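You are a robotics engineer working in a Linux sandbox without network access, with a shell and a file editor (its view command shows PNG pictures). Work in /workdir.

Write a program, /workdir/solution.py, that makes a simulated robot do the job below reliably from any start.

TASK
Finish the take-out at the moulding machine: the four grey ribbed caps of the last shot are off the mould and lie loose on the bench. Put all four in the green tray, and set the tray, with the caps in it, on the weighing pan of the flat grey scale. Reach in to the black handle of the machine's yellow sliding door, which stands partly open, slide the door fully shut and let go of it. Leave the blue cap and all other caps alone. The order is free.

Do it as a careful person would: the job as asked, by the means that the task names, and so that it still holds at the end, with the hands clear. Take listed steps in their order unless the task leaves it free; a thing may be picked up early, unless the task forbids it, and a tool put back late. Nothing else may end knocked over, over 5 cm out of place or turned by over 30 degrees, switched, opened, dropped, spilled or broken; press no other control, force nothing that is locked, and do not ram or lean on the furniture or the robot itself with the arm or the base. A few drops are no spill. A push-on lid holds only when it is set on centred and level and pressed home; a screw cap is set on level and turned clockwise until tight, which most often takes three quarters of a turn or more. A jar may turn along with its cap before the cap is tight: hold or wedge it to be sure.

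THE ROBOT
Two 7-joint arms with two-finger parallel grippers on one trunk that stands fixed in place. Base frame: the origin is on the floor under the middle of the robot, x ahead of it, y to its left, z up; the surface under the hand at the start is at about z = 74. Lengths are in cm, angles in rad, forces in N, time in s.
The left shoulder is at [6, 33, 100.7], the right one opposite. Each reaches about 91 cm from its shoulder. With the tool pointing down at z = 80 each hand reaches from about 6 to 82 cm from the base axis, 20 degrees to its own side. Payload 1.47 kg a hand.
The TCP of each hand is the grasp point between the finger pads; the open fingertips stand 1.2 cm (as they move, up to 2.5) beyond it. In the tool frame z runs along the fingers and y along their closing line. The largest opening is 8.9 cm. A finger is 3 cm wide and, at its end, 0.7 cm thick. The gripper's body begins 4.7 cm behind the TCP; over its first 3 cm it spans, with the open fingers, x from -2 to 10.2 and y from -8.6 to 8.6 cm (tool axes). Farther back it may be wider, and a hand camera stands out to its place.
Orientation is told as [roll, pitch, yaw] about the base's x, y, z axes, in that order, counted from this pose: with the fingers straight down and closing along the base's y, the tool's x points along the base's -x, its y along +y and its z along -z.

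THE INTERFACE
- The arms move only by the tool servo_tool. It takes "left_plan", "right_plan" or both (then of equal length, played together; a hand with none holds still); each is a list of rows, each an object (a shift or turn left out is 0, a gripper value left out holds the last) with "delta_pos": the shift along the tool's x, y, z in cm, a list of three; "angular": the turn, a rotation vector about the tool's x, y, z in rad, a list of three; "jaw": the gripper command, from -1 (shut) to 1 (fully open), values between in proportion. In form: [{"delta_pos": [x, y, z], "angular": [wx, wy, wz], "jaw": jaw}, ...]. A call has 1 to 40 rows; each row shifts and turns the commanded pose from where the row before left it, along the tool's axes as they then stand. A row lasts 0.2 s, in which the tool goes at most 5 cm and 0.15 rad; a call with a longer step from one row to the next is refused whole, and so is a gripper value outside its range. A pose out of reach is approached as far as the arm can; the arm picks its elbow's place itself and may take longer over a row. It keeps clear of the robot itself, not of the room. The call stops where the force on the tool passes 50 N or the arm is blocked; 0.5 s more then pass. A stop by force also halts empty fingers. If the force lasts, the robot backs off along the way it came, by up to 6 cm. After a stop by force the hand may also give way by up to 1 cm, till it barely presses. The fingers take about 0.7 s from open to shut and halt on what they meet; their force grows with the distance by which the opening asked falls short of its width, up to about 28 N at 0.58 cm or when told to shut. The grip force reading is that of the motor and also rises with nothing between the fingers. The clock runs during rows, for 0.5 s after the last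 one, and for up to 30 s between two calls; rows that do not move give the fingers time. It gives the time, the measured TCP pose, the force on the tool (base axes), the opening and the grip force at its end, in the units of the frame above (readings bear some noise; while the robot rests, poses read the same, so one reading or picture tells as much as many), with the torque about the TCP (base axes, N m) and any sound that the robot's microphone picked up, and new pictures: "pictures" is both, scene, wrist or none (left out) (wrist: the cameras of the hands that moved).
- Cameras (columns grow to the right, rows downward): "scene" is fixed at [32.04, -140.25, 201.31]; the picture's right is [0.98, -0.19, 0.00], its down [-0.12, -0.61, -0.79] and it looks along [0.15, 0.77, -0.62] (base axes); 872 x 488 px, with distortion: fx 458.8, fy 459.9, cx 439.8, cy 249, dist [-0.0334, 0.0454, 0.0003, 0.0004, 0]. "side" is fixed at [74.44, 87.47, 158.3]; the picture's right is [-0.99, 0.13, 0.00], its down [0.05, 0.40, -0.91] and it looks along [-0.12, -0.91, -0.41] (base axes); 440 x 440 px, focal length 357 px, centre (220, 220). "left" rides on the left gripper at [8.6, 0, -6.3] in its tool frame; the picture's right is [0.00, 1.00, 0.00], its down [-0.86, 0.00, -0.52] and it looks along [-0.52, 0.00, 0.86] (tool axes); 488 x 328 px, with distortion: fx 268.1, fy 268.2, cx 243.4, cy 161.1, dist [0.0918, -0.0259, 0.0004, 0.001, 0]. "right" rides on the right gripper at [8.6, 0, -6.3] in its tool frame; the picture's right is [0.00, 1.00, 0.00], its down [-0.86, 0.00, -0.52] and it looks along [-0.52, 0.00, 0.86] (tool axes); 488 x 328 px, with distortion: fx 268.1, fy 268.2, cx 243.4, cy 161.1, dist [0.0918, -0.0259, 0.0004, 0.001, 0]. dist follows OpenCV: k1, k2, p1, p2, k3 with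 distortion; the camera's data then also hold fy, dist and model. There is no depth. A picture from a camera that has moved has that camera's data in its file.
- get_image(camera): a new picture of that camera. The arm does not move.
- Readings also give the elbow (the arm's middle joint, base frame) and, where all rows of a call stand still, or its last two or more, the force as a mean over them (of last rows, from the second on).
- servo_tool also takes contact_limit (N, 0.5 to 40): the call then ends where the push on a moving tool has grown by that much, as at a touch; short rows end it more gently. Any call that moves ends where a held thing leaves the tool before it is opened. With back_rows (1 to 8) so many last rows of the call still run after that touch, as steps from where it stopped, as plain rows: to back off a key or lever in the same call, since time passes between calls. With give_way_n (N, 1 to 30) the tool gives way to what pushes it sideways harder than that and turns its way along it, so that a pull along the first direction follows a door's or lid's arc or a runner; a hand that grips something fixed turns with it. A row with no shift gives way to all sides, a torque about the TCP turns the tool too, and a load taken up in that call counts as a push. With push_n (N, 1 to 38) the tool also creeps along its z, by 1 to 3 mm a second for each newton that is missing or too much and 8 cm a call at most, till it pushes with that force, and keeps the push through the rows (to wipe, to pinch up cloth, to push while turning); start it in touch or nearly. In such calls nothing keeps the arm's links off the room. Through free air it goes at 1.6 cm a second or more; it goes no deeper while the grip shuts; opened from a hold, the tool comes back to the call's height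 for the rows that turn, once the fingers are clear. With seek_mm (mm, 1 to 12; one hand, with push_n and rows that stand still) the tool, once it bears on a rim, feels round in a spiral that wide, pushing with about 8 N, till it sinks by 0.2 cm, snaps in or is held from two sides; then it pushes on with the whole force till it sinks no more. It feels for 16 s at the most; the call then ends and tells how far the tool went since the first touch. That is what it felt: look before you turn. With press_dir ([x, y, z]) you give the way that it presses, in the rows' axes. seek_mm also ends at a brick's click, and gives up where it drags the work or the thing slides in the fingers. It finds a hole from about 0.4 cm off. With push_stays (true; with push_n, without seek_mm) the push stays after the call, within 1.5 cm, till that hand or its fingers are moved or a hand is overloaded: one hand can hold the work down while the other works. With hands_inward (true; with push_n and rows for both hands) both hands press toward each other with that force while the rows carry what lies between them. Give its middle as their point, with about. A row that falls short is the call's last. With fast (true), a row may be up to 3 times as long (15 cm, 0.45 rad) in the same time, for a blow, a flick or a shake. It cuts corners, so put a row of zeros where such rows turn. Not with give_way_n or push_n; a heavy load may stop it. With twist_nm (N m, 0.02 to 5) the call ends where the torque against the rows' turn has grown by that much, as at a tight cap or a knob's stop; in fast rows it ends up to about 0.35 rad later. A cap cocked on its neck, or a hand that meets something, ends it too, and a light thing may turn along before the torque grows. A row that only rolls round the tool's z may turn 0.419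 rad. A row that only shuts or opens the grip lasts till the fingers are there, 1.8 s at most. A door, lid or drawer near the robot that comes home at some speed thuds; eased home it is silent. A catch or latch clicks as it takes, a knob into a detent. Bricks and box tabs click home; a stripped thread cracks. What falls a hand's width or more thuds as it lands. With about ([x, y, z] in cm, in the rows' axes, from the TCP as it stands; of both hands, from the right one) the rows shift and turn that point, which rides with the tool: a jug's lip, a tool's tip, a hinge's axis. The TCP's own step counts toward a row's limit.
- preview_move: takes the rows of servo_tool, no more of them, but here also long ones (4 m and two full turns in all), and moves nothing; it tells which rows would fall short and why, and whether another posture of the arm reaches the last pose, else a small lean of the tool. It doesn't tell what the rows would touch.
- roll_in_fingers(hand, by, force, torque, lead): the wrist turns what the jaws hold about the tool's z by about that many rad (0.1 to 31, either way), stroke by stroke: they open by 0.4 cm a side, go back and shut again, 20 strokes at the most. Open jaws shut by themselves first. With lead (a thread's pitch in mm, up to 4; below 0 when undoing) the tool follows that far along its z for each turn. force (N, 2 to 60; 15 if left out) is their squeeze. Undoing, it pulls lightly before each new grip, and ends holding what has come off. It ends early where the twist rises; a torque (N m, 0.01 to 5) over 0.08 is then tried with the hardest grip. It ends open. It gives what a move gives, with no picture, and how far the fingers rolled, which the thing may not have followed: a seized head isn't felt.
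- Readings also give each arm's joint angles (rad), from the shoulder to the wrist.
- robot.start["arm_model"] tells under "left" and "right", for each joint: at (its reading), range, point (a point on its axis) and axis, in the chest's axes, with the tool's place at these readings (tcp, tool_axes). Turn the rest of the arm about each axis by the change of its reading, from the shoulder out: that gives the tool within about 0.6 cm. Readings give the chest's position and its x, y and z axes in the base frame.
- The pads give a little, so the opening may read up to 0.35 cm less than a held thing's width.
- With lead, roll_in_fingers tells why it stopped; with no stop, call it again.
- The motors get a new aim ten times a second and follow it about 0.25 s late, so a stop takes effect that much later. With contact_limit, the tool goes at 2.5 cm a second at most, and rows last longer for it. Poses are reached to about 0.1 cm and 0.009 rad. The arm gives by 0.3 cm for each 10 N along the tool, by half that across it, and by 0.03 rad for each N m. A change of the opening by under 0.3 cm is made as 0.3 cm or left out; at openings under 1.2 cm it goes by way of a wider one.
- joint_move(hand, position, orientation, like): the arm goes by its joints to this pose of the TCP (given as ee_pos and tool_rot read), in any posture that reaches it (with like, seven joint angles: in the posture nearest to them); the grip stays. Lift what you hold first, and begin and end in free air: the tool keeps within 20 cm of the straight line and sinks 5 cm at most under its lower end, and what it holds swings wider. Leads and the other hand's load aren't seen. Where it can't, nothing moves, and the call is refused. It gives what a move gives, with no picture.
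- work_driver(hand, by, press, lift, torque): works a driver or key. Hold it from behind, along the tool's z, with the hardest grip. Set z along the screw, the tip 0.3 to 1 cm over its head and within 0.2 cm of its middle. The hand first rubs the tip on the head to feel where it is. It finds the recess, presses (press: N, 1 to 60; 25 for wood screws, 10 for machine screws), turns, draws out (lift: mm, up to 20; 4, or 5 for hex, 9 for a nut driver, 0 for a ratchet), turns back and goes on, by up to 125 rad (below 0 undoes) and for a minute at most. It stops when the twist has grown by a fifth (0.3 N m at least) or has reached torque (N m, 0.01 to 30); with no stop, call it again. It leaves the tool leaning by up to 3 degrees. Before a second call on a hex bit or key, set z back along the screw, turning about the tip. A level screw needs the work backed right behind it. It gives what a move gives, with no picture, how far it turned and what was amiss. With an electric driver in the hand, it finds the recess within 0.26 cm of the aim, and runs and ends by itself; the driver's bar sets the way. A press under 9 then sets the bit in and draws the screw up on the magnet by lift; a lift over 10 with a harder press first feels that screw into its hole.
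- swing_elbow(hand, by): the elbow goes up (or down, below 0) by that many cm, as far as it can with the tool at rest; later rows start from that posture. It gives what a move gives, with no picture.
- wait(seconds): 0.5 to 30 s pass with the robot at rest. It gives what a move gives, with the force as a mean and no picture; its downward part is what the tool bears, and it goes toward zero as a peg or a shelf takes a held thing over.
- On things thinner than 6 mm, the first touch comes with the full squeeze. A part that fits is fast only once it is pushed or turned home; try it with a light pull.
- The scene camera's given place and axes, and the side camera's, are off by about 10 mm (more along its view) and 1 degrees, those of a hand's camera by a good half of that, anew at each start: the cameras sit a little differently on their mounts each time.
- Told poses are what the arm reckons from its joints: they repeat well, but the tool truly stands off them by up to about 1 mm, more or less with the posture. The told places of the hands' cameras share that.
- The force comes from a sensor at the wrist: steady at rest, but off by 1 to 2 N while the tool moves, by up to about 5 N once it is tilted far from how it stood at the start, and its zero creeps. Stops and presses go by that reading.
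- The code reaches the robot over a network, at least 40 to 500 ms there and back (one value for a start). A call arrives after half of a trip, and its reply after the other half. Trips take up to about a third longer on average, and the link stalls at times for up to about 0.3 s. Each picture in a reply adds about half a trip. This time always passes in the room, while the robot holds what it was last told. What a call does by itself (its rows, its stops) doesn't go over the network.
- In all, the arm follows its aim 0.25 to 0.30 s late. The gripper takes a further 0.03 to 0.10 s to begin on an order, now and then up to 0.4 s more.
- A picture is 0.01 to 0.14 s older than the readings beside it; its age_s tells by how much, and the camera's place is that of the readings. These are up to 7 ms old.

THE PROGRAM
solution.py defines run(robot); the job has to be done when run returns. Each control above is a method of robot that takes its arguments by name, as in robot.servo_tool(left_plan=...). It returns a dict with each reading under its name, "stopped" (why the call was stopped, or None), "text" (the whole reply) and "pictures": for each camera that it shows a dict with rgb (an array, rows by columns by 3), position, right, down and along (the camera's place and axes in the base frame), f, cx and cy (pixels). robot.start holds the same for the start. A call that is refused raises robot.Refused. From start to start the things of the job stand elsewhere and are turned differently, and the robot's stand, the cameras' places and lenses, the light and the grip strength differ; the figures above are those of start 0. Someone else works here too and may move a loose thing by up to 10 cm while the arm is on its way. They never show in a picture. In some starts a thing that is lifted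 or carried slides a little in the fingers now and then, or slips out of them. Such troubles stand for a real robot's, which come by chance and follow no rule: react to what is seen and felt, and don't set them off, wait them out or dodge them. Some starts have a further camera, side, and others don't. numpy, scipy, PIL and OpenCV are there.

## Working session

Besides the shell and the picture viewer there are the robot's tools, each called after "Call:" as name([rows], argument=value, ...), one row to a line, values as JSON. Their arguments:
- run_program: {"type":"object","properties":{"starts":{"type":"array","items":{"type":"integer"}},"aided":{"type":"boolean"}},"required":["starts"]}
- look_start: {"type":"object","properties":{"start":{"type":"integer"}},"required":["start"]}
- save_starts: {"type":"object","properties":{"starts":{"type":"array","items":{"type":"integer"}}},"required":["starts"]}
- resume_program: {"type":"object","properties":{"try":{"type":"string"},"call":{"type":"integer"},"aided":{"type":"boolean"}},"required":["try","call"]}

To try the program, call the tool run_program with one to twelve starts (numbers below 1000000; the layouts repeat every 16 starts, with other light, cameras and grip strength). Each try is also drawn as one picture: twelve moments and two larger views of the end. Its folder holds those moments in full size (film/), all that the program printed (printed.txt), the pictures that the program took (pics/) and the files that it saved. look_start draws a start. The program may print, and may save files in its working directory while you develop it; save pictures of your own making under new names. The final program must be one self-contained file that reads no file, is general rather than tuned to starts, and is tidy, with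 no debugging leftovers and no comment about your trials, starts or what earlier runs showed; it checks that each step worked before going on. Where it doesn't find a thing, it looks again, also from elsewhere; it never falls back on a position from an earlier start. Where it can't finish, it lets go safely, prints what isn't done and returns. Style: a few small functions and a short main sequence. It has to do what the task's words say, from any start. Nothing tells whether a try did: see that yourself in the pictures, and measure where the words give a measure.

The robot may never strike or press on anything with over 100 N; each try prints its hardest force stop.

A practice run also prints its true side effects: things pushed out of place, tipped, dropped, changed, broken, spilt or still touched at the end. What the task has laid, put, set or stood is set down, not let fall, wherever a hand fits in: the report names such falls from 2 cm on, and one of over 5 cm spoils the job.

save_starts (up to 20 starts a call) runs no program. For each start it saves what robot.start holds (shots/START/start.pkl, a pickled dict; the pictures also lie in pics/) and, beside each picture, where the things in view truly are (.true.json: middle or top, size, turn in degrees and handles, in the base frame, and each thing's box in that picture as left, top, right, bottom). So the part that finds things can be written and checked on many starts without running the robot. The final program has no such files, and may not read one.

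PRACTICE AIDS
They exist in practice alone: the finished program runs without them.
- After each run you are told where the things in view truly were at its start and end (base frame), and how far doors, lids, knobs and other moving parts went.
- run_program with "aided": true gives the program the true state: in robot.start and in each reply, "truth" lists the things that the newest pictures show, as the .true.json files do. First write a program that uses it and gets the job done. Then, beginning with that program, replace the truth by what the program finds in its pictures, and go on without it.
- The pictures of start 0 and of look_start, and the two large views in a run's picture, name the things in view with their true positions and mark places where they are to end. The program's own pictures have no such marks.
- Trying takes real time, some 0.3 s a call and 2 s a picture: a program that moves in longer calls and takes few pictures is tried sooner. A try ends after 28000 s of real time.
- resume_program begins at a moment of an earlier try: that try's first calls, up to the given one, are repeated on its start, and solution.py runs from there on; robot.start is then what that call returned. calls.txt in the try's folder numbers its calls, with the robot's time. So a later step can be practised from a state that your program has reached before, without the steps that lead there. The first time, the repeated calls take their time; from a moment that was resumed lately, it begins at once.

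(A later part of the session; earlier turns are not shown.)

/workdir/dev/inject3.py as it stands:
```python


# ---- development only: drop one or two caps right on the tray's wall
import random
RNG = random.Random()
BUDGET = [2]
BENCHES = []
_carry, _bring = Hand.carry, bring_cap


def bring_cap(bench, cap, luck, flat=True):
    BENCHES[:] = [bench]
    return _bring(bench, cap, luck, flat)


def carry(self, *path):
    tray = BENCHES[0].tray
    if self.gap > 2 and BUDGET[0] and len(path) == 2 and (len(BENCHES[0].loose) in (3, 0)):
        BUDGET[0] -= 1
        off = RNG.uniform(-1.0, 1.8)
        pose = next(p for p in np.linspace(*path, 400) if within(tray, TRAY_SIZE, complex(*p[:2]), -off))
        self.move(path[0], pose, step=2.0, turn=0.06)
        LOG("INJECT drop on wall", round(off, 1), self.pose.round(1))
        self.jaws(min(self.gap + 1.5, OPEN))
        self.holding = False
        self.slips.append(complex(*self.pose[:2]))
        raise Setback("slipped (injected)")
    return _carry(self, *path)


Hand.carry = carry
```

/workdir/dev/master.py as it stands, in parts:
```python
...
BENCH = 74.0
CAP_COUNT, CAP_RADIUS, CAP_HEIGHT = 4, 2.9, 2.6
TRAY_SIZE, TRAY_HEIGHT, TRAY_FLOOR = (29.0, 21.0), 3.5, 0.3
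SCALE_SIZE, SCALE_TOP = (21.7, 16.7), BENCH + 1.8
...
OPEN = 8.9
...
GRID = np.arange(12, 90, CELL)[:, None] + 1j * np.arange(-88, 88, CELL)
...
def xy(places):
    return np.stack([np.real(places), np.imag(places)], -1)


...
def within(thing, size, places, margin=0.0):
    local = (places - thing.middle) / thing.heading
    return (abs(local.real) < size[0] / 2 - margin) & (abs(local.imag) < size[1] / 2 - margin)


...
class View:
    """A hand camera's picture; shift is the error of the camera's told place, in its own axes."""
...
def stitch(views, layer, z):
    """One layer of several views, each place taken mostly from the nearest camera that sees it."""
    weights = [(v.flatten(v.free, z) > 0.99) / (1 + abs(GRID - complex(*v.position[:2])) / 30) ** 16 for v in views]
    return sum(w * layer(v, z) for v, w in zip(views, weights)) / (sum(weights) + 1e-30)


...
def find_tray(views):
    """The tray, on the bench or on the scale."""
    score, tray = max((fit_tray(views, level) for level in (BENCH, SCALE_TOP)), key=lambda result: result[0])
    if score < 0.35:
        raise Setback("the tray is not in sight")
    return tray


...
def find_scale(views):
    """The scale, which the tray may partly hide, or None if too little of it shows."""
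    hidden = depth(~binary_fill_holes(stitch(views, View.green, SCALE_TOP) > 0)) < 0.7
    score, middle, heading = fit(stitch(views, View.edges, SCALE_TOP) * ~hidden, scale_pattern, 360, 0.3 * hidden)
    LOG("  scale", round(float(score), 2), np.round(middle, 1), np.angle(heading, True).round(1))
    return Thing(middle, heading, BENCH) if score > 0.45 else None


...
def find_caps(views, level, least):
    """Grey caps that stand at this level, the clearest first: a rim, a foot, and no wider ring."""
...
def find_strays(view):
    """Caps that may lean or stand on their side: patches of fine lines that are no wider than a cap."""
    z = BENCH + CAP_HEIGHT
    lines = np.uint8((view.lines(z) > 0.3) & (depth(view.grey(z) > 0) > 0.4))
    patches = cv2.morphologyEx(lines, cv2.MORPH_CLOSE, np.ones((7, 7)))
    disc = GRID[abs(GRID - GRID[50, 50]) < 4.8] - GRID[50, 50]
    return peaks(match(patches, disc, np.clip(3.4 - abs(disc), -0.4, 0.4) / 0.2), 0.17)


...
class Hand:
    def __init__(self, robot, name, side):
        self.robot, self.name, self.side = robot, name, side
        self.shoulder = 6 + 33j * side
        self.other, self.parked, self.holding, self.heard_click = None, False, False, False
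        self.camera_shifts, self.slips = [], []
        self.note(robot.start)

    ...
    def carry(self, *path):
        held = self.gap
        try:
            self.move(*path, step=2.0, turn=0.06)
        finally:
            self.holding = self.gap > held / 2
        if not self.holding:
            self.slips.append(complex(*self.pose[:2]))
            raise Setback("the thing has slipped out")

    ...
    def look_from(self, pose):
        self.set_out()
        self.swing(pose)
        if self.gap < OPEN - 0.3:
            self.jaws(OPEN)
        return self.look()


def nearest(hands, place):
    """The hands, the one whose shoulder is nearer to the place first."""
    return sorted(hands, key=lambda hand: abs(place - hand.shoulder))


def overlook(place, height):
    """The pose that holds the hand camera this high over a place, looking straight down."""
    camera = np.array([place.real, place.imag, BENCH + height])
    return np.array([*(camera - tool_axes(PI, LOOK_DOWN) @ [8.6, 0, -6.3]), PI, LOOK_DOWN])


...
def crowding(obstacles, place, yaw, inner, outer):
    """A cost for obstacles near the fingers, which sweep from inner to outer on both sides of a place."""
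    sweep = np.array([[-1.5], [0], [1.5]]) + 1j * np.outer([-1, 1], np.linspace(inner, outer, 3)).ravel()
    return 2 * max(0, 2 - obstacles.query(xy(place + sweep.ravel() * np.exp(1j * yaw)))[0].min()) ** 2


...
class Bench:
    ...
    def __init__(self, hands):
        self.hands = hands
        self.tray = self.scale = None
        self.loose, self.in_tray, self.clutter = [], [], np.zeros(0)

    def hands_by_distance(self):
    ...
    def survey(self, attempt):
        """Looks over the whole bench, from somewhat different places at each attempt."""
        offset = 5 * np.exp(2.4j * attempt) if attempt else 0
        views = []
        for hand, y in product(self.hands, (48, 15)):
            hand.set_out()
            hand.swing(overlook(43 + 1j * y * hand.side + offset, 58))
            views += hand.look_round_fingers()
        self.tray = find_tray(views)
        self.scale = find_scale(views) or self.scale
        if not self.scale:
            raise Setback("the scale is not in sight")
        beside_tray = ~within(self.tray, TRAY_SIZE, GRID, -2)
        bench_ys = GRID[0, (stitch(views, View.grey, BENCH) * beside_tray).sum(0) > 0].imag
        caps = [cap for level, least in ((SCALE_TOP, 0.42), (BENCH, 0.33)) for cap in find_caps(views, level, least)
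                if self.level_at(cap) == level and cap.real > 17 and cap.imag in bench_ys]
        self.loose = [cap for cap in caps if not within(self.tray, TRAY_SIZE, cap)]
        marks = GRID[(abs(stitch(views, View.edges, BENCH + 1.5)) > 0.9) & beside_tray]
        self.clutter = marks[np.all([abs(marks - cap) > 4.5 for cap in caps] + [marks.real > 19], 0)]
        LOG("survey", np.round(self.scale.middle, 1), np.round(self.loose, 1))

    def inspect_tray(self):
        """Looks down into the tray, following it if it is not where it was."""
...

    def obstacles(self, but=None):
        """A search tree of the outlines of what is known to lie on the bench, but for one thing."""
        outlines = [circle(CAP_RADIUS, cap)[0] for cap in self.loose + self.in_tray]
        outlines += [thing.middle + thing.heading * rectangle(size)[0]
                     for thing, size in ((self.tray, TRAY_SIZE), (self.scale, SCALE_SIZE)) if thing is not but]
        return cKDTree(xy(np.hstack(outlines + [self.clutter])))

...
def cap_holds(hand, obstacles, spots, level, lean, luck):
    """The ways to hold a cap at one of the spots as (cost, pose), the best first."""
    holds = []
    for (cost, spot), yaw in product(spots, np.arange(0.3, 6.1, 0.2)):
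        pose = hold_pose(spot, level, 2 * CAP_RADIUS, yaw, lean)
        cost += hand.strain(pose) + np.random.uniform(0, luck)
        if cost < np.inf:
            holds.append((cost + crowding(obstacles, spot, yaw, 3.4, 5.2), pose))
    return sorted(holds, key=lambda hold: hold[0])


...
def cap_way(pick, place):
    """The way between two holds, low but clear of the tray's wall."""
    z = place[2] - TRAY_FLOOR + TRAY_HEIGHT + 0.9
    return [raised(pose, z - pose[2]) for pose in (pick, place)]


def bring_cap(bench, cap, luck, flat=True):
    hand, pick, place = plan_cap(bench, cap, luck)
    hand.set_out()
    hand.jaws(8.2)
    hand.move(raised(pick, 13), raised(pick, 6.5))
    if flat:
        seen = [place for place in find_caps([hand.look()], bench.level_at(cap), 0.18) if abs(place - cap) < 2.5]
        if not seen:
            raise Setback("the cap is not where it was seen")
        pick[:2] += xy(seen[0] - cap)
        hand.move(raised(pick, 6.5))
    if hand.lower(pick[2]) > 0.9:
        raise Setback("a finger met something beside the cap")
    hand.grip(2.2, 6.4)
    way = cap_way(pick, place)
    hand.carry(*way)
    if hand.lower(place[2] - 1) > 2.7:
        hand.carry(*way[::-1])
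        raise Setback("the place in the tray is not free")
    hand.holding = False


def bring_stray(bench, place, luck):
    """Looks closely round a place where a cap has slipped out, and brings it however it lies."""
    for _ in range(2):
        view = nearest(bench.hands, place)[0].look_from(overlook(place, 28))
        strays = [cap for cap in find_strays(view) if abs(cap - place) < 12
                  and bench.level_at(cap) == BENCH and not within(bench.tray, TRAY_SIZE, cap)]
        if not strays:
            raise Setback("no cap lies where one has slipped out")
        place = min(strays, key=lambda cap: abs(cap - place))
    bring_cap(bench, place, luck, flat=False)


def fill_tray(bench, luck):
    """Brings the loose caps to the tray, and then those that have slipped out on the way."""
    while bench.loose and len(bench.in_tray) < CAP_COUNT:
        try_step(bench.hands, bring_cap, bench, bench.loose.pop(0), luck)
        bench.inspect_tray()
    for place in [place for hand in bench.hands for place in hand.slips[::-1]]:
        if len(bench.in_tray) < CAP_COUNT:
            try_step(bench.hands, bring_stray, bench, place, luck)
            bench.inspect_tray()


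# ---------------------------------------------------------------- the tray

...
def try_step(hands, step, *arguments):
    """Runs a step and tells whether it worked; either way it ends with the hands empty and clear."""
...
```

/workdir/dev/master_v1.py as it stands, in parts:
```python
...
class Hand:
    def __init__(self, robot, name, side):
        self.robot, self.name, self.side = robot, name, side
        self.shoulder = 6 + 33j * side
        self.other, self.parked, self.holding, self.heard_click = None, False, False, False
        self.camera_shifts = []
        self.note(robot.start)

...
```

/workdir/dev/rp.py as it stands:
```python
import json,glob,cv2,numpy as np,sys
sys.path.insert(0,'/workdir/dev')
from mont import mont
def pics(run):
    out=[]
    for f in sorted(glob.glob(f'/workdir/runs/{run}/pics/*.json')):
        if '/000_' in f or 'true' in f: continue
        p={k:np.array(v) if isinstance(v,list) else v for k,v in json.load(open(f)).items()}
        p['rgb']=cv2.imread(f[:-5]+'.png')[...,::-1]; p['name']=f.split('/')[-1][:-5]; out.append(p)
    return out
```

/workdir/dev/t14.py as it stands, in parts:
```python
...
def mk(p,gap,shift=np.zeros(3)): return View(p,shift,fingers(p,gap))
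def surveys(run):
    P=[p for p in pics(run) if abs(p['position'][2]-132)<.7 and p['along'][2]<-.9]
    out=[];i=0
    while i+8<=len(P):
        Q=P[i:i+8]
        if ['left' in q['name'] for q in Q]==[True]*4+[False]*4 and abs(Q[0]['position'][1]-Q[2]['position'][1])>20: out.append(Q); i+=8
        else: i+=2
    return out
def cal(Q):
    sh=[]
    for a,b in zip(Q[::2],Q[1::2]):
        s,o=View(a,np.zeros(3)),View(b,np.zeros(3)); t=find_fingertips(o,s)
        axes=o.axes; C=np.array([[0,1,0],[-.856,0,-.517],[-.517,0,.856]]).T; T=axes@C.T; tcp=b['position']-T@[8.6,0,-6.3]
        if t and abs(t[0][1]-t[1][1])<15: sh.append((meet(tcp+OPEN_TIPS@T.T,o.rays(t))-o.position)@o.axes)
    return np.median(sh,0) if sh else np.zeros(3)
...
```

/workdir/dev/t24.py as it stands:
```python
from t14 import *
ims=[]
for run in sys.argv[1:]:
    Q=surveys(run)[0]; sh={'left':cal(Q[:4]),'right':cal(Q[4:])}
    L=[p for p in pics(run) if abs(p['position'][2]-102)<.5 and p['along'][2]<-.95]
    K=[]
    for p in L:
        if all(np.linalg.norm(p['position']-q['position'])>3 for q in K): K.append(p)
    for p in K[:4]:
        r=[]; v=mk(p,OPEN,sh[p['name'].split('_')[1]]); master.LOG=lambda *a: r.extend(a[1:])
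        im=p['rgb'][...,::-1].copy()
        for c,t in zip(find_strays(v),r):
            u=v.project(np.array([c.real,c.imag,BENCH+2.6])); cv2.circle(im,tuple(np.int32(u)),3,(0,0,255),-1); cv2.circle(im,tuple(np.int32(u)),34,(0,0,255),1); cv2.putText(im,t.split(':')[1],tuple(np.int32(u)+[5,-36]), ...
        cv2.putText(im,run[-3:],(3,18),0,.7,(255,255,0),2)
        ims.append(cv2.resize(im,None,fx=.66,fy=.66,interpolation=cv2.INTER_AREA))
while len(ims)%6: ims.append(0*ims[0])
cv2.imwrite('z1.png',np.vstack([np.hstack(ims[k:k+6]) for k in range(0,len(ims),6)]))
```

View /workdir/dev/z1.png

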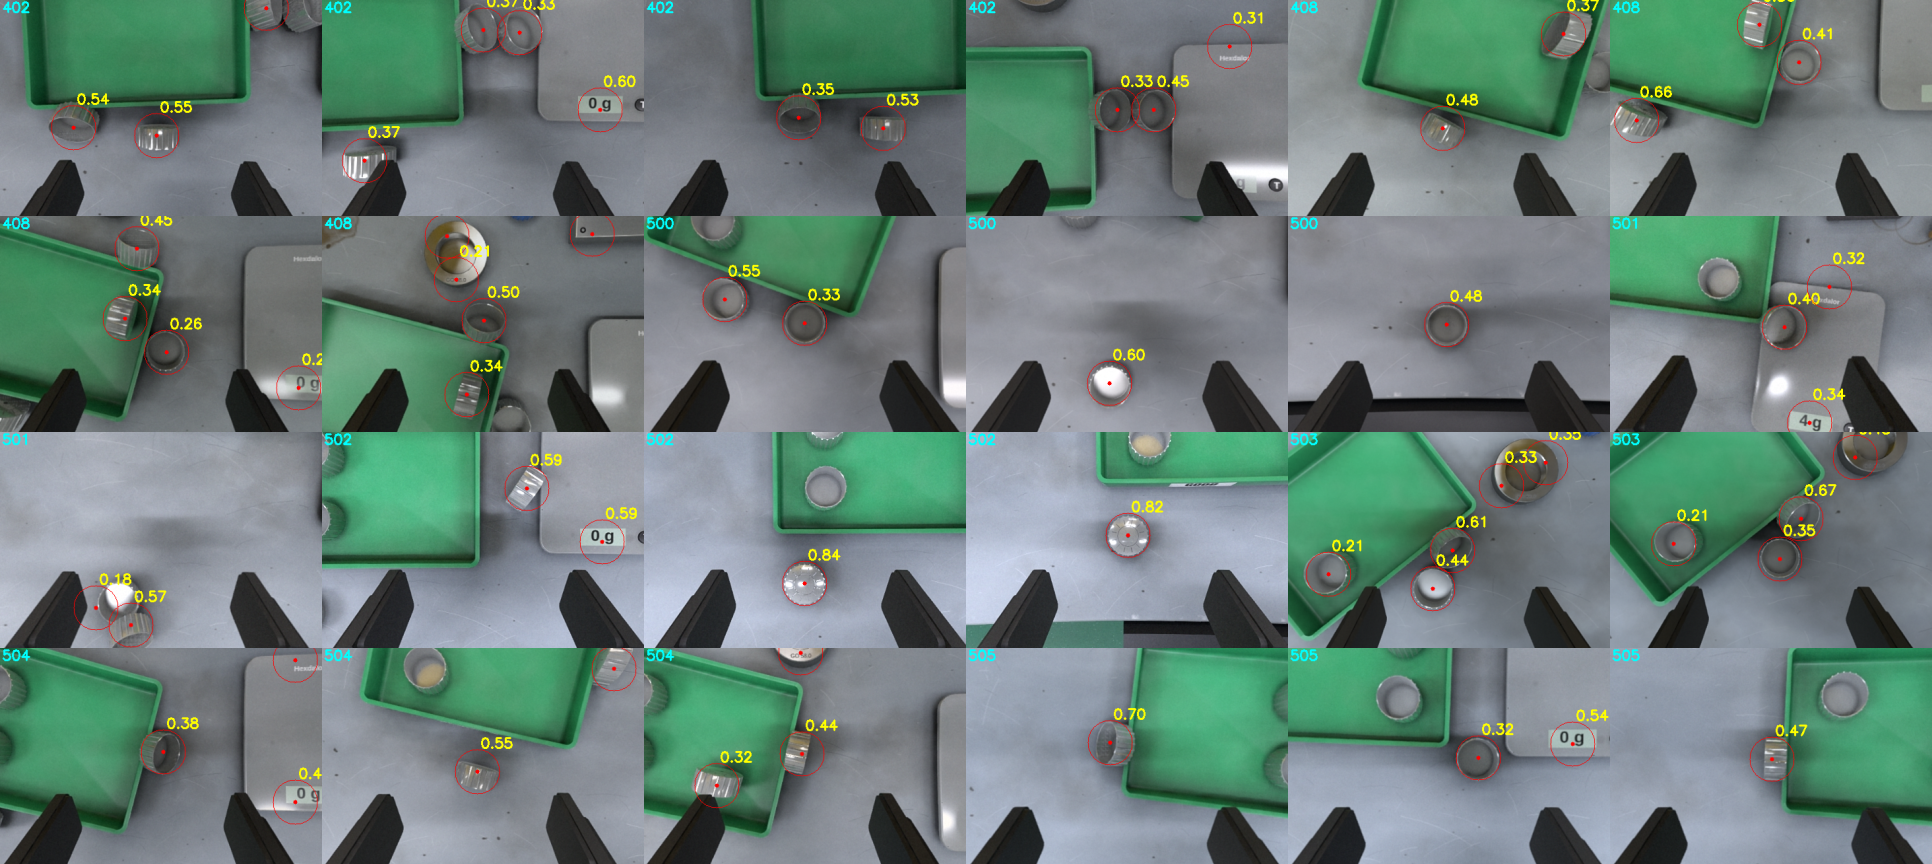

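```bash
cd /workdir/dev && cat > t27.py <<'E'
from t14 import *
def job(run):
    master.LOG=lambda *a: None
    Q=surveys(run)[0]; sh={'left':cal(Q[:4]),'right':cal(Q[4:])}
    V=[mk(q,(0,OPEN)[k%2],sh['left' if k<4 else 'right']) for k,q in enumerate(Q)]
    t=find_tray(V); sc=find_scale(V); caps=find_caps(V,BENCH,.33)
    marks=GRID[(abs(stitch(V,View.edges,BENCH+1.5))>.9)&~within(t,TRAY_SIZE,GRID,-3)]
    cl=marks[np.all([abs(marks-c)>4.5 for c in caps]+[marks.real>19],0)]
    L=[p for p in pics(run) if abs(p['position'][2]-102)<.5 and p['along'][2]<-.95]
    K=[];out=[]
    for p in L:
        if all(np.linalg.norm(p['position']-q['position'])>3 for q in K): K.append(p)
    for p in K[:4]:
        r=[]; v=mk(p,OPEN,sh[p['name'].split('_')[1]]); master.LOG=lambda *a: r.extend(a[1:])
        for c,tx in zip(find_strays(v),r):
            out.append(f'{tx}/{np.sum(abs(cl-c)<3.4)}'+'S'*int(within(sc,SCALE_SIZE,c,-.6)))
    return run+f' n={len(cl)} '+' '.join(out)
if __name__=='__main__':
    with Pool(2) as p: print('\n'.join(p.map(job,sys.argv[1:])))
E
python3 t27.py 018_start402 018_start408 019_start50{0,1,2,3,4,5}
```

```text
018_start402 n=6185 34.8-15.2j:0.55/0 36.0-3.8j:0.54/0 52.0-29.8j:0.33/0 41.6-46.2j:0.60/28S 34.8-14.4j:0.37/0 52.6-30.4j:0.37/0 52.2-35.4j:0.33/0 34.6-15.6j:0.53/0 36.0-4.0j:0.35/0 52.6-35.4j:0.45/2 52.6-30.4j:0.33/0 61.2-45.6j:0.31/41S
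018_start408 n=3180 39.0+45.6j:0.48/0 52.0+29.0j:0.37/0 38.6+45.8j:0.66/0 46.8+23.4j:0.41/0 52.0+29.0j:0.36/0 61.4+27.2j:0.45/0 51.6+29.0j:0.34/0 46.8+23.0j:0.26/0 42.2+5.2j:0.22/22S 61.8+27.0j:0.50/0 51.4+29.4j:0.34/0 73.6+32.2j:0.33/50 67.6+31.0j:0.21/97 73.6+12.2j:0.20/54
019_start500 n=8202 54.8-13.8j:0.55/0 51.6-24.6j:0.33/0 29.8-18.0j:0.60/0 29.2-18.0j:0.48/0
019_start501 n=1794 55.8+6.4j:0.40/0S 42.8+3.0j:0.34/20S 61.4+0.2j:0.32/0S 27.2+38.0j:0.57/0 29.6+42.8j:0.18/0
019_start502 n=4409 41.8+3.8j:0.59/8S 49.0+13.8j:0.59/51 31.4+45.6j:0.84/0 31.2+45.6j:0.82/0
019_start503 n=7433 59.6-13.2j:0.61/0 54.2-10.4j:0.44/0 71.8-26.2j:0.35/89 68.8-20.2j:0.33/144 56.4+4.0j:0.21/0 59.8-13.4j:0.67/0 68.2-20.8j:0.45/160 54.0-10.4j:0.35/0 56.2+4.6j:0.21/0
019_start504 n=3419 41.8+5.6j:0.47/24S 48.6+23.4j:0.38/0 60.8+5.8j:0.17/6S 39.4+48.8j:0.55/0 53.2+30.4j:0.41/0 53.8+31.0j:0.44/0 49.4+42.8j:0.32/0 67.6+31.2j:0.32/92
019_start505 n=3556 49.2+50.0j:0.70/0 41.6+3.4j:0.54/8S 39.8+15.4j:0.32/0 48.0+41.8j:0.47/0
```

```bash
cd /workdir/dev && python3 - <<'E'
s=open('master.py').read()
def rep(a,b,n=1):
    global s
    assert s.count(a)==n,(a,s.count(a))
    s=s.replace(a,b)
rep("/ 0.2), 0.17)","/ 0.2), 0.22)")
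rep('''        self.camera_shifts, self.slips = [], []
''','''        self.camera_shifts = []
''')
rep('''            self.slips.append(complex(*self.pose[:2]))
''','')
rep('''    sweep = np.array([[-1.5], [0], [1.5]]) + 1j * np.outer([-1, 1], np.linspace(inner, outer, 3)).ravel()
    return 2 * max(0, 2 - obstacles.query(xy(place + sweep.ravel() * np.exp(1j * yaw)))[0].min()) ** 2
''','''    sweep = np.array([[-1.5], [0], [1.5]]) + 1j * np.outer([-1, 1], np.linspace(inner, outer, 12)).ravel()
    return 2 * max(0, 2 - obstacles.query(xy(place + sweep.ravel() * np.exp(1j * yaw)))[0].min()) ** 3
''')
rep("crowding(obstacles, spot, yaw, 3.4, 5.2)","crowding(obstacles, spot, yaw, 1.5, 5.2)")
rep('''        self.loose, self.in_tray, self.clutter = [], [], np.zeros(0)
''','''        self.loose, self.in_tray, self.mishaps, self.clutter = [], [], [], None
''')
rep("beside_tray = ~within(self.tray, TRAY_SIZE, GRID, -2)","beside_tray = ~within(self.tray, TRAY_SIZE, GRID, -3)")
rep('''        marks = GRID[(abs(stitch(views, View.edges, BENCH + 1.5)) > 0.9) & beside_tray]
        self.clutter = marks[np.all([abs(marks - cap) > 4.5 for cap in caps] + [marks.real > 19], 0)]
''','''        if self.clutter is None:
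            marks = GRID[(abs(stitch(views, View.edges, BENCH + 1.5)) > 0.9) & beside_tray]
            self.clutter = marks[np.all([abs(marks - cap) > 4.5 for cap in caps]
                                        + [marks.real > 19, ~within(self.scale, SCALE_SIZE, marks, -2)], 0)]
''')
rep('''    def obstacles(self, but=None):
''','''    def is_bare(self, place):
        """Whether nothing but a cap can be at this place."""
        return (not within(self.tray, TRAY_SIZE, place) and not within(self.scale, SCALE_SIZE, place, -0.8)
                and np.sum(abs(self.clutter - place) < 3.4) < 25)

    def obstacles(self, but=None):
''')
rep('''    z = place[2] - TRAY_FLOOR + TRAY_HEIGHT + 0.9
''','''    z = place[2] - TRAY_FLOOR + TRAY_HEIGHT + 1.1
''')
rep('''def bring_cap(bench, cap, luck, flat=True):
''','''def bring_cap(bench, cap, luck, flat=True):
    bench.loose = [other for other in bench.loose if abs(other - cap) > 3]
''')
i=s.index('def bring_stray('); j=s.index('# ---------------------------------------------------------------- the tray')
s=s[:i]+'''def bring_stray(bench, place, luck):
    """Looks closely round a place, and if a cap is there, brings it however it lies."""
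    for _ in range(2):
        view = nearest(bench.hands, place)[0].look_from(overlook(place, 28))
        strays = [cap for cap in find_strays(view) if abs(cap - place) < 11 and bench.is_bare(cap)]
        if not strays:
            return
        place = min(strays, key=lambda cap: abs(cap - place))
    bring_cap(bench, place, luck, flat=False)


def fill_tray(bench, luck):
    """Brings the caps to the tray. One that is lost is sought at once, for it may stand in the others' way."""
    suspects = list(bench.mishaps)
    while len(bench.in_tray) < CAP_COUNT and (suspects or bench.loose):
        step, place = (bring_stray, suspects.pop()) if suspects else (bring_cap, bench.loose[0])
        if not try_step(bench.hands, step, bench, place, luck + 0.3 * len(bench.mishaps)) and len(bench.mishaps) < 10:
            suspects += [complex(*hand.pose[:2]) for hand in bench.hands if not hand.parked]
            bench.mishaps += suspects[-1:]
        bench.inspect_tray()


'''+s[j:]
open('master.py','w').write(s)
for f in ('inject.py','inject3.py'):
    t=open(f).read().replace("        self.slips.append(complex(*self.pose[:2]))\n","")
    open(f,'w').write(t)
E
cd /workdir && cat dev/master.py dev/inject3.py > solution.py && python3 -c "import ast;ast.parse(open('solution.py').read())"
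```

```text
(no output)
```

Call:
run_program(starts=[500,501,502,503,504,505])

```text
start 500: the program ran to its end; ended at 325 s after 181 calls; force stops 0; side effects: none; picture: runs/020_start500/film.png
truly, at the start (base frame, cm): moulded cap from the upper near mould core middle [21.0, -17.7, 75.3], turned 162.0 degrees; green cap tray middle [49.0, -20.0, 75.7], turned -90.0 degrees; moulded cap from the upper far mould core middle [31.0, -29.9, 75.3], turned -116.0 degrees; moulded cap from the lower near mould core middle [29.4, -18.6, 75.3], turned 172.0 degrees; moulded cap from the lower far mould core middle [25.7, -50.9, 75.3], turned -52.0 degrees; bench scale pan top [52.8, -52.0, 75.8], turned -90.0 degrees; yellow safety door middle [95.6, 28.6, 151.0], slid to 20.0 (shut 0.0, open 82.0)
truly, at the end (base frame, cm): moulded cap from the upper near mould core middle [60.2, -44.3, 77.5], turned 93.0 degrees; green cap tray middle [54.5, -52.0, 77.5], turned -90.0 degrees; moulded cap from the upper far mould core middle [53.4, -47.3, 77.5], turned -100.0 degrees; moulded cap from the lower near mould core middle [58.9, -59.4, 77.5], turned 138.0 degrees; moulded cap from the lower far mould core middle [49.9, -59.3, 77.5], turned -6.0 degrees; bench scale pan top [52.8, -52.0, 75.8], turned -90.0 degrees; yellow safety door middle [95.6, 8.6, 151.0], slid to -0.0 (shut 0.0, open 82.0)
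truly, parts that move: yellow safety door slides from 0 (shut) to 820 (open) mm: 200 at the start, -0 to 200 on the way, -0 at the end; mould open key slides from 0 (shut) to 2 (open) mm: -0 at the start, -0 to -0 on the way, -0 at the end; nozzle in key slides from 0 (shut) to 2 (open) mm: -0 at the start, -0 to -0 on the way, -0 at the end; semi-auto key slides from 0 (shut) to 2 (open) mm: -0 at the start, -0 to -0 on the way, -0 at the end; lube key slides from 0 (shut) to 2 (open) mm: -0 at the start, -0 to -0 on the way, -0 at the end; cycle start key slides from 0 (shut) to 2 (open) mm: -0 at the start, -0 to -0 on the way, -0 at the end; temperature minus key slides from 0 (shut) to 2 (open) mm: -0 at the start, -0 to -0 on the way, -0 at the end; dose minus key slides from 0 (shut) to 2 (open) mm: -0 at the start, -0 to -0 on the way, -0 at the end
bring_cap: slipped (injected)
bring_stray: slipped (injected)

start 501: the program ran to its end; ended at 608 s after 356 calls; force stops 0; side effects: none; picture: runs/020_start501/film.png
truly, at the start (base frame, cm): moulded cap from the upper near mould core middle [30.7, 55.0, 75.3], turned -48.0 degrees; green cap tray middle [50.8, 28.3, 75.7], turned 84.0 degrees; moulded cap from the upper far mould core middle [28.1, 38.8, 75.3], turned 46.0 degrees; moulded cap from the lower near mould core middle [26.7, 28.9, 75.3], turned -126.0 degrees; moulded cap from the lower far mould core middle [35.0, -1.2, 75.3], turned 81.0 degrees; bench scale pan top [52.8, 3.0, 75.8], turned -90.0 degrees; yellow safety door middle [95.6, 83.6, 151.0], slid to 20.0 (shut 0.0, open 82.0)
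truly, at the end (base frame, cm): moulded cap from the upper near mould core middle [47.6, 14.1, 77.5], turned -71.0 degrees; green cap tray middle [54.2, 3.0, 77.5], turned 90.0 degrees; moulded cap from the upper far mould core middle [58.4, 10.3, 77.5], turned 52.0 degrees; moulded cap from the lower near mould core middle [58.3, -5.2, 77.5], turned -109.0 degrees; moulded cap from the lower far mould core middle [47.3, -5.3, 77.5], turned -176.0 degrees; bench scale pan top [52.8, 3.0, 75.8], turned -90.0 degrees; yellow safety door middle [95.6, 63.6, 151.0], slid to -0.0 (shut 0.0, open 82.0)
truly, parts that move: yellow safety door slides from 0 (shut) to 820 (open) mm: 200 at the start, -0 to 200 on the way, -0 at the end; cycle start key slides from 0 (shut) to 2 (open) mm: -0 at the start, -0 to -0 on the way, -0 at the end; emergency stop button slides from 0 (shut) to 6 (open) mm: 0 at the start, 0 to 0 on the way, 0 at the end; power off button slides from 0 (shut) to 3 (open) mm: -0 at the start, -0 to -0 on the way, -0 at the end; ejector retract key slides from 0 (shut) to 2 (open) mm: -0 at the start, -0 to -0 on the way, -0 at the end; slow jog key slides from 0 (shut) to 2 (open) mm: -0 at the start, -0 to -0 on the way, -0 at the end; motor key slides from 0 (shut) to 2 (open) mm: -0 at the start, -0 to -0 on the way, -0 at the end; air blow key slides from 0 (shut) to 2 (open) mm: -0 at the start, -0 to -0 on the way, -0 at the end
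bring_cap: slipped (injected)
bring_cap: slipped (injected)
bring_stray: a finger met something beside the cap
bring_stray: a finger met something beside the cap
bring_stray: a finger met something beside the cap
bring_stray: a finger met something beside the cap
bring_stray: a finger met something beside the cap
bring_stray: a finger met something beside the cap
bring_stray: a finger met something beside the cap
bring_stray: a finger met something beside the cap
bring_stray: a finger met something beside the cap
clear_bench: not all caps are in the tray yet
bring_stray: a finger met something beside the cap

start 502: the program ran to its end; ended at 437 s after 190 calls; force stops 0; side effects: none; picture: runs/020_start502/film.png
truly, at the start (base frame, cm): moulded cap from the upper near mould core middle [27.7, 49.7, 75.3], turned -15.0 degrees; green cap tray middle [49.0, 35.0, 75.7], turned -90.0 degrees; moulded cap from the upper far mould core middle [28.6, 13.9, 75.3], turned -111.0 degrees; moulded cap from the lower near mould core middle [34.5, -3.7, 75.3], turned 64.0 degrees; moulded cap from the lower far mould core middle [21.4, 3.8, 75.3], turned 55.0 degrees; bench scale pan top [52.8, 3.0, 75.8], turned -90.0 degrees; yellow safety door middle [95.6, 83.6, 151.0], slid to 20.0 (shut 0.0, open 82.0)
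truly, at the end (base frame, cm): moulded cap from the upper near mould core middle [50.5, 11.2, 79.1], turned -59.0 degrees; green cap tray middle [54.8, 3.1, 77.5], turned -90.0 degrees; moulded cap from the upper far mould core middle [59.4, -4.3, 77.5], turned -100.0 degrees; moulded cap from the lower near mould core middle [50.7, -4.1, 77.5], turned 64.0 degrees; moulded cap from the lower far mould core middle [59.5, 10.8, 77.5], turned 101.0 degrees; bench scale pan top [52.8, 3.0, 75.8], turned -90.0 degrees; yellow safety door middle [95.6, 63.6, 151.0], slid to 0.0 (shut 0.0, open 82.0)
truly, parts that move: yellow safety door slides from 0 (shut) to 820 (open) mm: 200 at the start, -0 to 200 on the way, 0 at the end; emergency stop button slides from 0 (shut) to 6 (open) mm: 0 at the start, 0 to 0 on the way, 0 at the end; mould open key slides from 0 (shut) to 2 (open) mm: -0 at the start, -0 to -0 on the way, -0 at the end; nozzle in key slides from 0 (shut) to 2 (open) mm: -0 at the start, -0 to -0 on the way, -0 at the end; semi-auto key slides from 0 (shut) to 2 (open) mm: -0 at the start, -0 to -0 on the way, -0 at the end; lube key slides from 0 (shut) to 2 (open) mm: -0 at the start, -0 to -0 on the way, -0 at the end; cycle start key slides from 0 (shut) to 2 (open) mm: -0 at the start, -0 to -0 on the way, -0 at the end; temperature minus key slides from 0 (shut) to 2 (open) mm: -0 at the start, -0 to -0 on the way, -0 at the end
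bring_cap: slipped (injected)
bring_stray: slipped (injected)

start 503: the program ran to its end; ended at 396 s after 196 calls; force stops 0; side effects: none; picture: runs/020_start503/film.png
truly, at the start (base frame, cm): moulded cap from the upper near mould core middle [32.7, -10.9, 75.3], turned 7.0 degrees; green cap tray middle [63.8, -0.3, 75.7], turned -53.0 degrees; moulded cap from the upper far mould core middle [26.3, -28.5, 75.3], turned 145.0 degrees; moulded cap from the lower near mould core middle [23.2, -45.8, 75.3], turned -164.0 degrees; moulded cap from the lower far mould core middle [41.2, -35.5, 75.3], turned -35.0 degrees; bench scale pan top [52.8, -52.0, 75.8], turned -90.0 degrees; yellow safety door middle [95.6, 28.6, 151.0], slid to 20.0 (shut 0.0, open 82.0)
truly, at the end (base frame, cm): moulded cap from the upper near mould core middle [49.6, -59.4, 77.5], turned -12.0 degrees; green cap tray middle [54.2, -52.4, 77.5], turned -90.0 degrees; moulded cap from the upper far mould core middle [49.6, -44.6, 77.5], turned 143.0 degrees; moulded cap from the lower near mould core middle [58.4, -44.6, 77.5], turned 147.0 degrees; moulded cap from the lower far mould core middle [58.2, -59.6, 77.5], turned -39.0 degrees; bench scale pan top [52.8, -52.0, 75.8], turned -90.0 degrees; yellow safety door middle [95.6, 8.6, 151.0], slid to -0.0 (shut 0.0, open 82.0)
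truly, parts that move: yellow safety door slides from 0 (shut) to 820 (open) mm: 200 at the start, -0 to 200 on the way, -0 at the end; dose minus key slides from 0 (shut) to 2 (open) mm: -0 at the start, -0 to -0 on the way, -0 at the end; temp page key slides from 0 (shut) to 2 (open) mm: -0 at the start, -0 to -0 on the way, -0 at the end; emergency stop button slides from 0 (shut) to 6 (open) mm: 0 at the start, 0 to 0 on the way, 0 at the end; power off button slides from 0 (shut) to 3 (open) mm: -0 at the start, -0 to -0 on the way, -0 at the end; power on button slides from 0 (shut) to 3 (open) mm: -0 at the start, -0 to -0 on the way, -0 at the end; mould open key slides from 0 (shut) to 2 (open) mm: -0 at the start, -0 to -0 on the way, -0 at the end; nozzle in key slides from 0 (shut) to 2 (open) mm: -0 at the start, -0 to -0 on the way, -0 at the end
bring_cap: slipped (injected)
bring_stray: slipped (injected)

start 504: the program ran to its end; ended at 880 s after 542 calls; force stops 0; side effects: none; picture: runs/020_start504/film.png
truly, at the start (base frame, cm): moulded cap from the upper near mould core middle [26.6, 48.8, 75.3], turned 161.0 degrees; green cap tray middle [51.4, 40.2, 75.7], turned -105.0 degrees; moulded cap from the upper far mould core middle [23.0, 26.8, 75.3], turned 168.0 degrees; moulded cap from the lower near mould core middle [26.4, 17.1, 75.3], turned -49.0 degrees; moulded cap from the lower far mould core middle [21.4, -11.6, 75.3], turned -102.0 degrees; bench scale pan top [52.8, 3.0, 75.8], turned -90.0 degrees; yellow safety door middle [95.6, 83.6, 151.0], slid to 20.0 (shut 0.0, open 82.0)
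truly, at the end (base frame, cm): moulded cap from the upper near mould core middle [22.1, 46.4, 76.9], turned -180.0 degrees; green cap tray middle [54.6, 3.2, 77.5], turned -90.0 degrees; moulded cap from the upper far mould core middle [50.3, 10.8, 77.5], turned -164.0 degrees; moulded cap from the lower near mould core middle [50.4, -4.4, 77.5], turned -34.0 degrees; moulded cap from the lower far mould core middle [59.3, -4.2, 77.5], turned 2.0 degrees; bench scale pan top [52.8, 3.0, 75.8], turned -90.0 degrees; yellow safety door middle [95.6, 63.6, 151.0], slid to 0.0 (shut 0.0, open 82.0)
truly, parts that move: yellow safety door slides from 0 (shut) to 820 (open) mm: 200 at the start, -0 to 200 on the way, 0 at the end; mould open key slides from 0 (shut) to 2 (open) mm: -0 at the start, -0 to -0 on the way, -0 at the end; nozzle in key slides from 0 (shut) to 2 (open) mm: -0 at the start, -0 to -0 on the way, -0 at the end; semi-auto key slides from 0 (shut) to 2 (open) mm: -0 at the start, -0 to -0 on the way, -0 at the end; lube key slides from 0 (shut) to 2 (open) mm: -0 at the start, -0 to -0 on the way, -0 at the end; cycle start key slides from 0 (shut) to 2 (open) mm: -0 at the start, -0 to -0 on the way, -0 at the end; temperature minus key slides from 0 (shut) to 2 (open) mm: -0 at the start, -0 to -0 on the way, -0 at the end; dose minus key slides from 0 (shut) to 2 (open) mm: -0 at the start, -0 to -0 on the way, -0 at the end
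bring_cap: slipped (injected)
bring_stray: slipped (injected)
clear_bench: not all caps are in the tray yet
clear_bench: not all caps are in the tray yet
clear_bench: not all caps are in the tray yet
clear_bench: not all caps are in the tray yet
clear_bench: not all caps are in the tray yet
clear_bench: the tray is not yet on the pan with all caps
clear_bench: the tray is not yet on the pan with all caps
bring_cap: the cap is not where it was seen
clear_bench: the tray is not yet on the pan with all caps
clear_bench: the tray is not yet on the pan with all caps
Not done: the tray with all four caps is not known to be on the pan.

start 505: the program ran to its end; ended at 346 s after 175 calls; force stops 0; side effects: none; picture: runs/020_start505/film.png
truly, at the start (base frame, cm): moulded cap from the upper near mould core middle [36.4, 58.4, 75.3], turned -147.0 degrees; green cap tray middle [51.2, 32.8, 75.7], turned -97.0 degrees; moulded cap from the upper far mould core middle [23.5, 47.1, 75.3], turned -12.0 degrees; moulded cap from the lower near mould core middle [22.2, 0.1, 75.3], turned -111.0 degrees; moulded cap from the lower far mould core middle [29.3, 19.2, 75.3], turned -14.0 degrees; bench scale pan top [52.8, 3.0, 75.8], turned -90.0 degrees; yellow safety door middle [95.6, 83.6, 151.0], slid to 20.0 (shut 0.0, open 82.0)
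truly, at the end (base frame, cm): moulded cap from the upper near mould core middle [59.0, -4.9, 77.5], turned 162.0 degrees; green cap tray middle [54.6, 2.9, 77.5], turned -90.0 degrees; moulded cap from the upper far mould core middle [50.1, 10.3, 77.5], turned -17.0 degrees; moulded cap from the lower near mould core middle [50.4, -5.0, 77.5], turned -112.0 degrees; moulded cap from the lower far mould core middle [59.3, 10.3, 77.5], turned -20.0 degrees; bench scale pan top [52.8, 3.0, 75.8], turned -90.0 degrees; yellow safety door middle [95.6, 63.6, 151.0], slid to -0.0 (shut 0.0, open 82.0)
truly, parts that move: yellow safety door slides from 0 (shut) to 820 (open) mm: 200 at the start, -0 to 200 on the way, -0 at the end; mould open key slides from 0 (shut) to 2 (open) mm: -0 at the start, -0 to -0 on the way, -0 at the end; nozzle in key slides from 0 (shut) to 2 (open) mm: -0 at the start, -0 to -0 on the way, -0 at the end; semi-auto key slides from 0 (shut) to 2 (open) mm: -0 at the start, -0 to -0 on the way, -0 at the end; lube key slides from 0 (shut) to 2 (open) mm: -0 at the start, -0 to -0 on the way, -0 at the end; temperature minus key slides from 0 (shut) to 2 (open) mm: -0 at the start, -0 to -0 on the way, -0 at the end; dose minus key slides from 0 (shut) to 2 (open) mm: -0 at the start, -0 to -0 on the way, -0 at the end; speed page key slides from 0 (shut) to 2 (open) mm: -0 at the start, -0 to -0 on the way, -0 at the end
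bring_cap: slipped (injected)
bring_stray: slipped (injected)
```

```bash
cd /workdir/dev && grep -v "^      " ../runs/020_start501/log.txt | grep "^cap\|INJ\|SETB\|peaks" | tail -48 | cut -c1-130 | awk 'NR<20 || NR>38'; grep -B3 "SETBACK bring_stray" ../runs/020_start501/log.txt | grep "left [0-9]" ; grep "  left [0-9-]" ../runs/020_start501/log.txt | tr -s ' \n' ' '; cat > t28.py <<'E'
from t14 import *
def job(run):
    master.LOG=lambda *a: None
    S=surveys(run); Q=S[0]; sh={'left':cal(Q[:4]),'right':cal(Q[4:])}
    out=[]
    for n,Q in enumerate(S[:5]):
        master.LOG=lambda *a: None
        V=[mk(q,(0,OPEN)[k%2],sh['left' if k<4 else 'right']) for k,q in enumerate(Q)]
        t=find_tray(V); sc=find_scale(V)
        bt=~within(t,TRAY_SIZE,GRID,-3)
        ys=GRID[0,(stitch(V,View.grey,BENCH)*bt).sum(0)>0].imag
        if n==0:
            caps=find_caps(V,BENCH,.33)
            marks=GRID[(abs(stitch(V,View.edges,BENCH+1.5))>.9)&bt]
            cl=marks[np.all([abs(marks-c)>4.5 for c in caps]+[marks.real>19,~within(sc,SCALE_SIZE,marks,-2)],0)]
        o=[]
        for v in V[1::2]:
            r=[]; master.LOG=lambda *a: r.extend(a[1:])
            for c,tx in zip(find_strays(v),r):
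                if within(t,TRAY_SIZE,c) or within(sc,SCALE_SIZE,c,-.8) or c.real<17 or c.imag not in ys or np.sum(abs(cl-c)<3.4)>=25: continue
                o.append(f'{tx}/{np.sum(abs(cl-c)<8)}')
        out.append(f'{run} {n} '+' '.join(o))
    return '\n'.join(out)
if __name__=='__main__':
    with Pool(2) as p: print('\n'.join(p.map(job,sys.argv[1:])))
E
python3 t28.py 020_start504 017_start307 017_start309 019_start505 | cut -c1-330; python3 t24.py 020_start501 020_start504
```

```text
INJECT drop on wall 0.2 [42.  14.3 81.3  3.   0. ]
SETBACK bring_cap: slipped (injected)
  peaks 41.4+3.8j:0.54 41.2+13.0j:0.48
  peaks 41.2+3.6j:0.56 41.2+13.0j:0.48
cap (41.2+13j) left 13.0 [1.7 0. ] [45.1 21.2 77.   2.5  0. ]
SETBACK bring_stray: a finger met something beside the cap
  peaks 41.2+3.6j:0.52 41.4+13.0j:0.48
  peaks 41.2+13.0j:0.44 40.6+4.2j:0.40
cap (41.2+13j) left 13.2 [1.7 0. ] [45.1 21.2 77.   2.7  0. ]
SETBACK bring_stray: a finger met something beside the cap
  peaks 41.2+3.6j:0.52 41.2+13.0j:0.47
  peaks 41.2+13.0j:0.49 40.6+4.2j:0.45
cap (41.2+13j) left 13.6 [1.7 0. ] [45.1 21.2 77.   3.5  0. ]
SETBACK bring_stray: a finger met something beside the cap
  peaks 41.0+3.8j:0.52 41.2+13.0j:0.47
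  peaks 41.0+3.6j:0.47 41.4+13.0j:0.43
cap (41.4+13j) left 14.5 [1.7 0. ] [45.1 21.2 77.   2.7  0. ]
SETBACK bring_stray: a finger met something beside the cap
  peaks 41.2+13.0j:0.48 41.0+3.8j:0.44
SETBACK clear_bench: not all caps are in the tray yet
  peaks 53.2+19.6j:0.75 44.8+38.8j:0.65 54.6+34.4j:0.65
  peaks 53.6+19.6j:0.65 55.2+35.0j:0.62 45.0+39.6j:0.62 41.4+14.2j:0.41
  peaks 41.4+3.6j:0.56 41.2+13.0j:0.50
  peaks 41.0+3.6j:0.57 41.2+13.0j:0.51
cap (41.2+13j) left 15.6 [ 1.7  -0.25] [45.1 21.1 77.3  3.3 -0.2]
SETBACK bring_stray: a finger met something beside the cap
  peaks 41.2+3.6j:0.55 41.2+13.0j:0.48
  peaks 41.2+3.6j:0.49 41.0+12.8j:0.46
cap (41+12.8j) left 15.4 [1.3 0. ] [44.9 21.1 77.   3.3  0. ]
         left 2.17
         left 2.21
         left 2.18
         left 2.16
         left 2.14
         left 2.18
         left 2.19
         left 2.17
         left 2.18
         left 1.82
 left 0.06 left -0.03 left 1.06 left -0.11 left 1.0 left -0.05 left 2.17 left 2.21 left 2.18 left 2.16 left 2.14 left 2.18 left 2.19 left 2.17 left 2.18 left 1.82 left 0.48 left 1.08 left 0.08 left 3.2 020_start504 0 27.4+48.8j:0.59/1 27.2+17.0j:0.58/37 23.4+26.6j:0.46/118 73.0+49.8j:0.29/9 46.6-35.2j:0.23/133 24.2+26.8j:0.40/106 22.8-11.2j:0.35/121
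020_start504 1 22.6+46.6j:0.59/170 48.4-6.0j:0.24/0
020_start504 2 22.6+46.0j:0.60/172 73.0+49.6j:0.24/9 37.2-35.6j:0.25/58 74.2+3.6j:0.25/154
020_start504 3 22.6+46.4j:0.60/170 73.6+51.8j:0.33/9 74.2+3.8j:0.25/156 74.0+47.0j:0.25/9 42.4-35.0j:0.33/77 55.4-5.8j:0.27/0
020_start504 4 46.0-35.6j:0.32/121
017_start307 0 35.6+8.2j:0.52/0 35.6+7.6j:0.42/0 28.6-48.2j:0.33/0 49.6-42.8j:0.32/0 23.6-15.6j:0.50/154 35.8+6.6j:0.40/0 47.8-38.4j:0.30/0 47.8-43.2j:0.27/0
017_start307 1 41.2+2.2j:0.29/0 41.4+0.4j:0.31/0 41.2+1.2j:0.39/0
017_start307 2 72.2+35.4j:0.24/6 45.6-2.8j:0.23/0
017_start307 3 
017_start307 4 
017_start309 0 31.4+54.6j:0.58/0 29.0+38.6j:0.54/0 27.6+29.4j:0.51/1 36.2+0.6j:0.32/0 27.4+28.2j:0.62/18 31.2+53.6j:0.61/0 35.6-1.4j:0.41/0 73.2+49.4j:0.39/33 29.0+37.2j:0.34/0 35.0-3.0j:0.51/0 51.2-7.4j:0.35/0 22.8-36.0j:0.31/147 26.8+27.8j:0.62/91 35.0-1.6j:0.48/0 72.2-34.2j:0.22/157
017_start309 1 45.0+13.8j:0.35/0 44.2+12.8j:0.39/0 48.4-7.4j:0.34/0 44.0+12.6j:0.32/0
017_start309 2 44.8+14.2j:0.32/0 73.2+49.2j:0.49/33 58.2-7.0j:0.36/0 43.2-7.2j:0.35/0 22.2-34.6j:0.33/99 53.4-7.4j:0.32/0 47.8-7.6j:0.30/0 72.4-34.2j:0.25/152 43.8+12.8j:0.23/0
017_start309 3 44.6+13.8j:0.37/0 74.6+48.2j:0.25/33 44.6+12.8j:0.33/0 56.8-7.4j:0.32/0 49.6-7.0j:0.27/0 45.4+12.6j:0.33/0 74.4-33.0j:0.23/122
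017_start309 4 44.8+14.2j:0.35/0 43.6+12.6j:0.35/0 22.2-35.6j:0.37/115 52.2-7.2j:0.34/0 47.4-7.6j:0.28/0
019_start505 0 36.8+58.0j:0.43/0 23.8+46.8j:0.35/95 30.4+19.8j:0.31/0 54.2+12.4j:0.26/0 22.6+3.8j:0.24/11 73.0+50.8j:0.22/11 36.6+57.0j:0.57/0 22.8+0.0j:0.47/0 29.6+19.0j:0.34/0 72.4+48.6j:0.24/11 22.0-2.4j:0.38/0 51.0-6.8j:0.31/0 22.0+0.2j:0.54/0 29.0+19.4j:0.47/0
019_start505 1 49.6+50.0j:0.48/0 40.0+16.0j:0.37/0 49.4+50.2j:0.41/0 55.0-6.8j:0.36/0 48.6-6.8j:0.29/0 39.2+15.6j:0.43/0
019_start505 2 48.4+41.6j:0.48/0 48.4+41.6j:0.30/0 73.0+49.0j:0.22/11 43.6-6.4j:0.36/0 52.4-6.6j:0.35/0 57.6-6.6j:0.25/0
019_start505 3 47.6+33.0j:0.58/0 47.4+32.6j:0.45/0 73.4+50.4j:0.31/11 48.2-6.4j:0.27/0 46.8+34.0j:0.44/0
019_start505 4 47.4+32.8j:0.52/0 47.2+32.6j:0.37/0 22.0-35.4j:0.35/37 53.2-6.6j:0.31/0 47.6-6.6j:0.31/0
```

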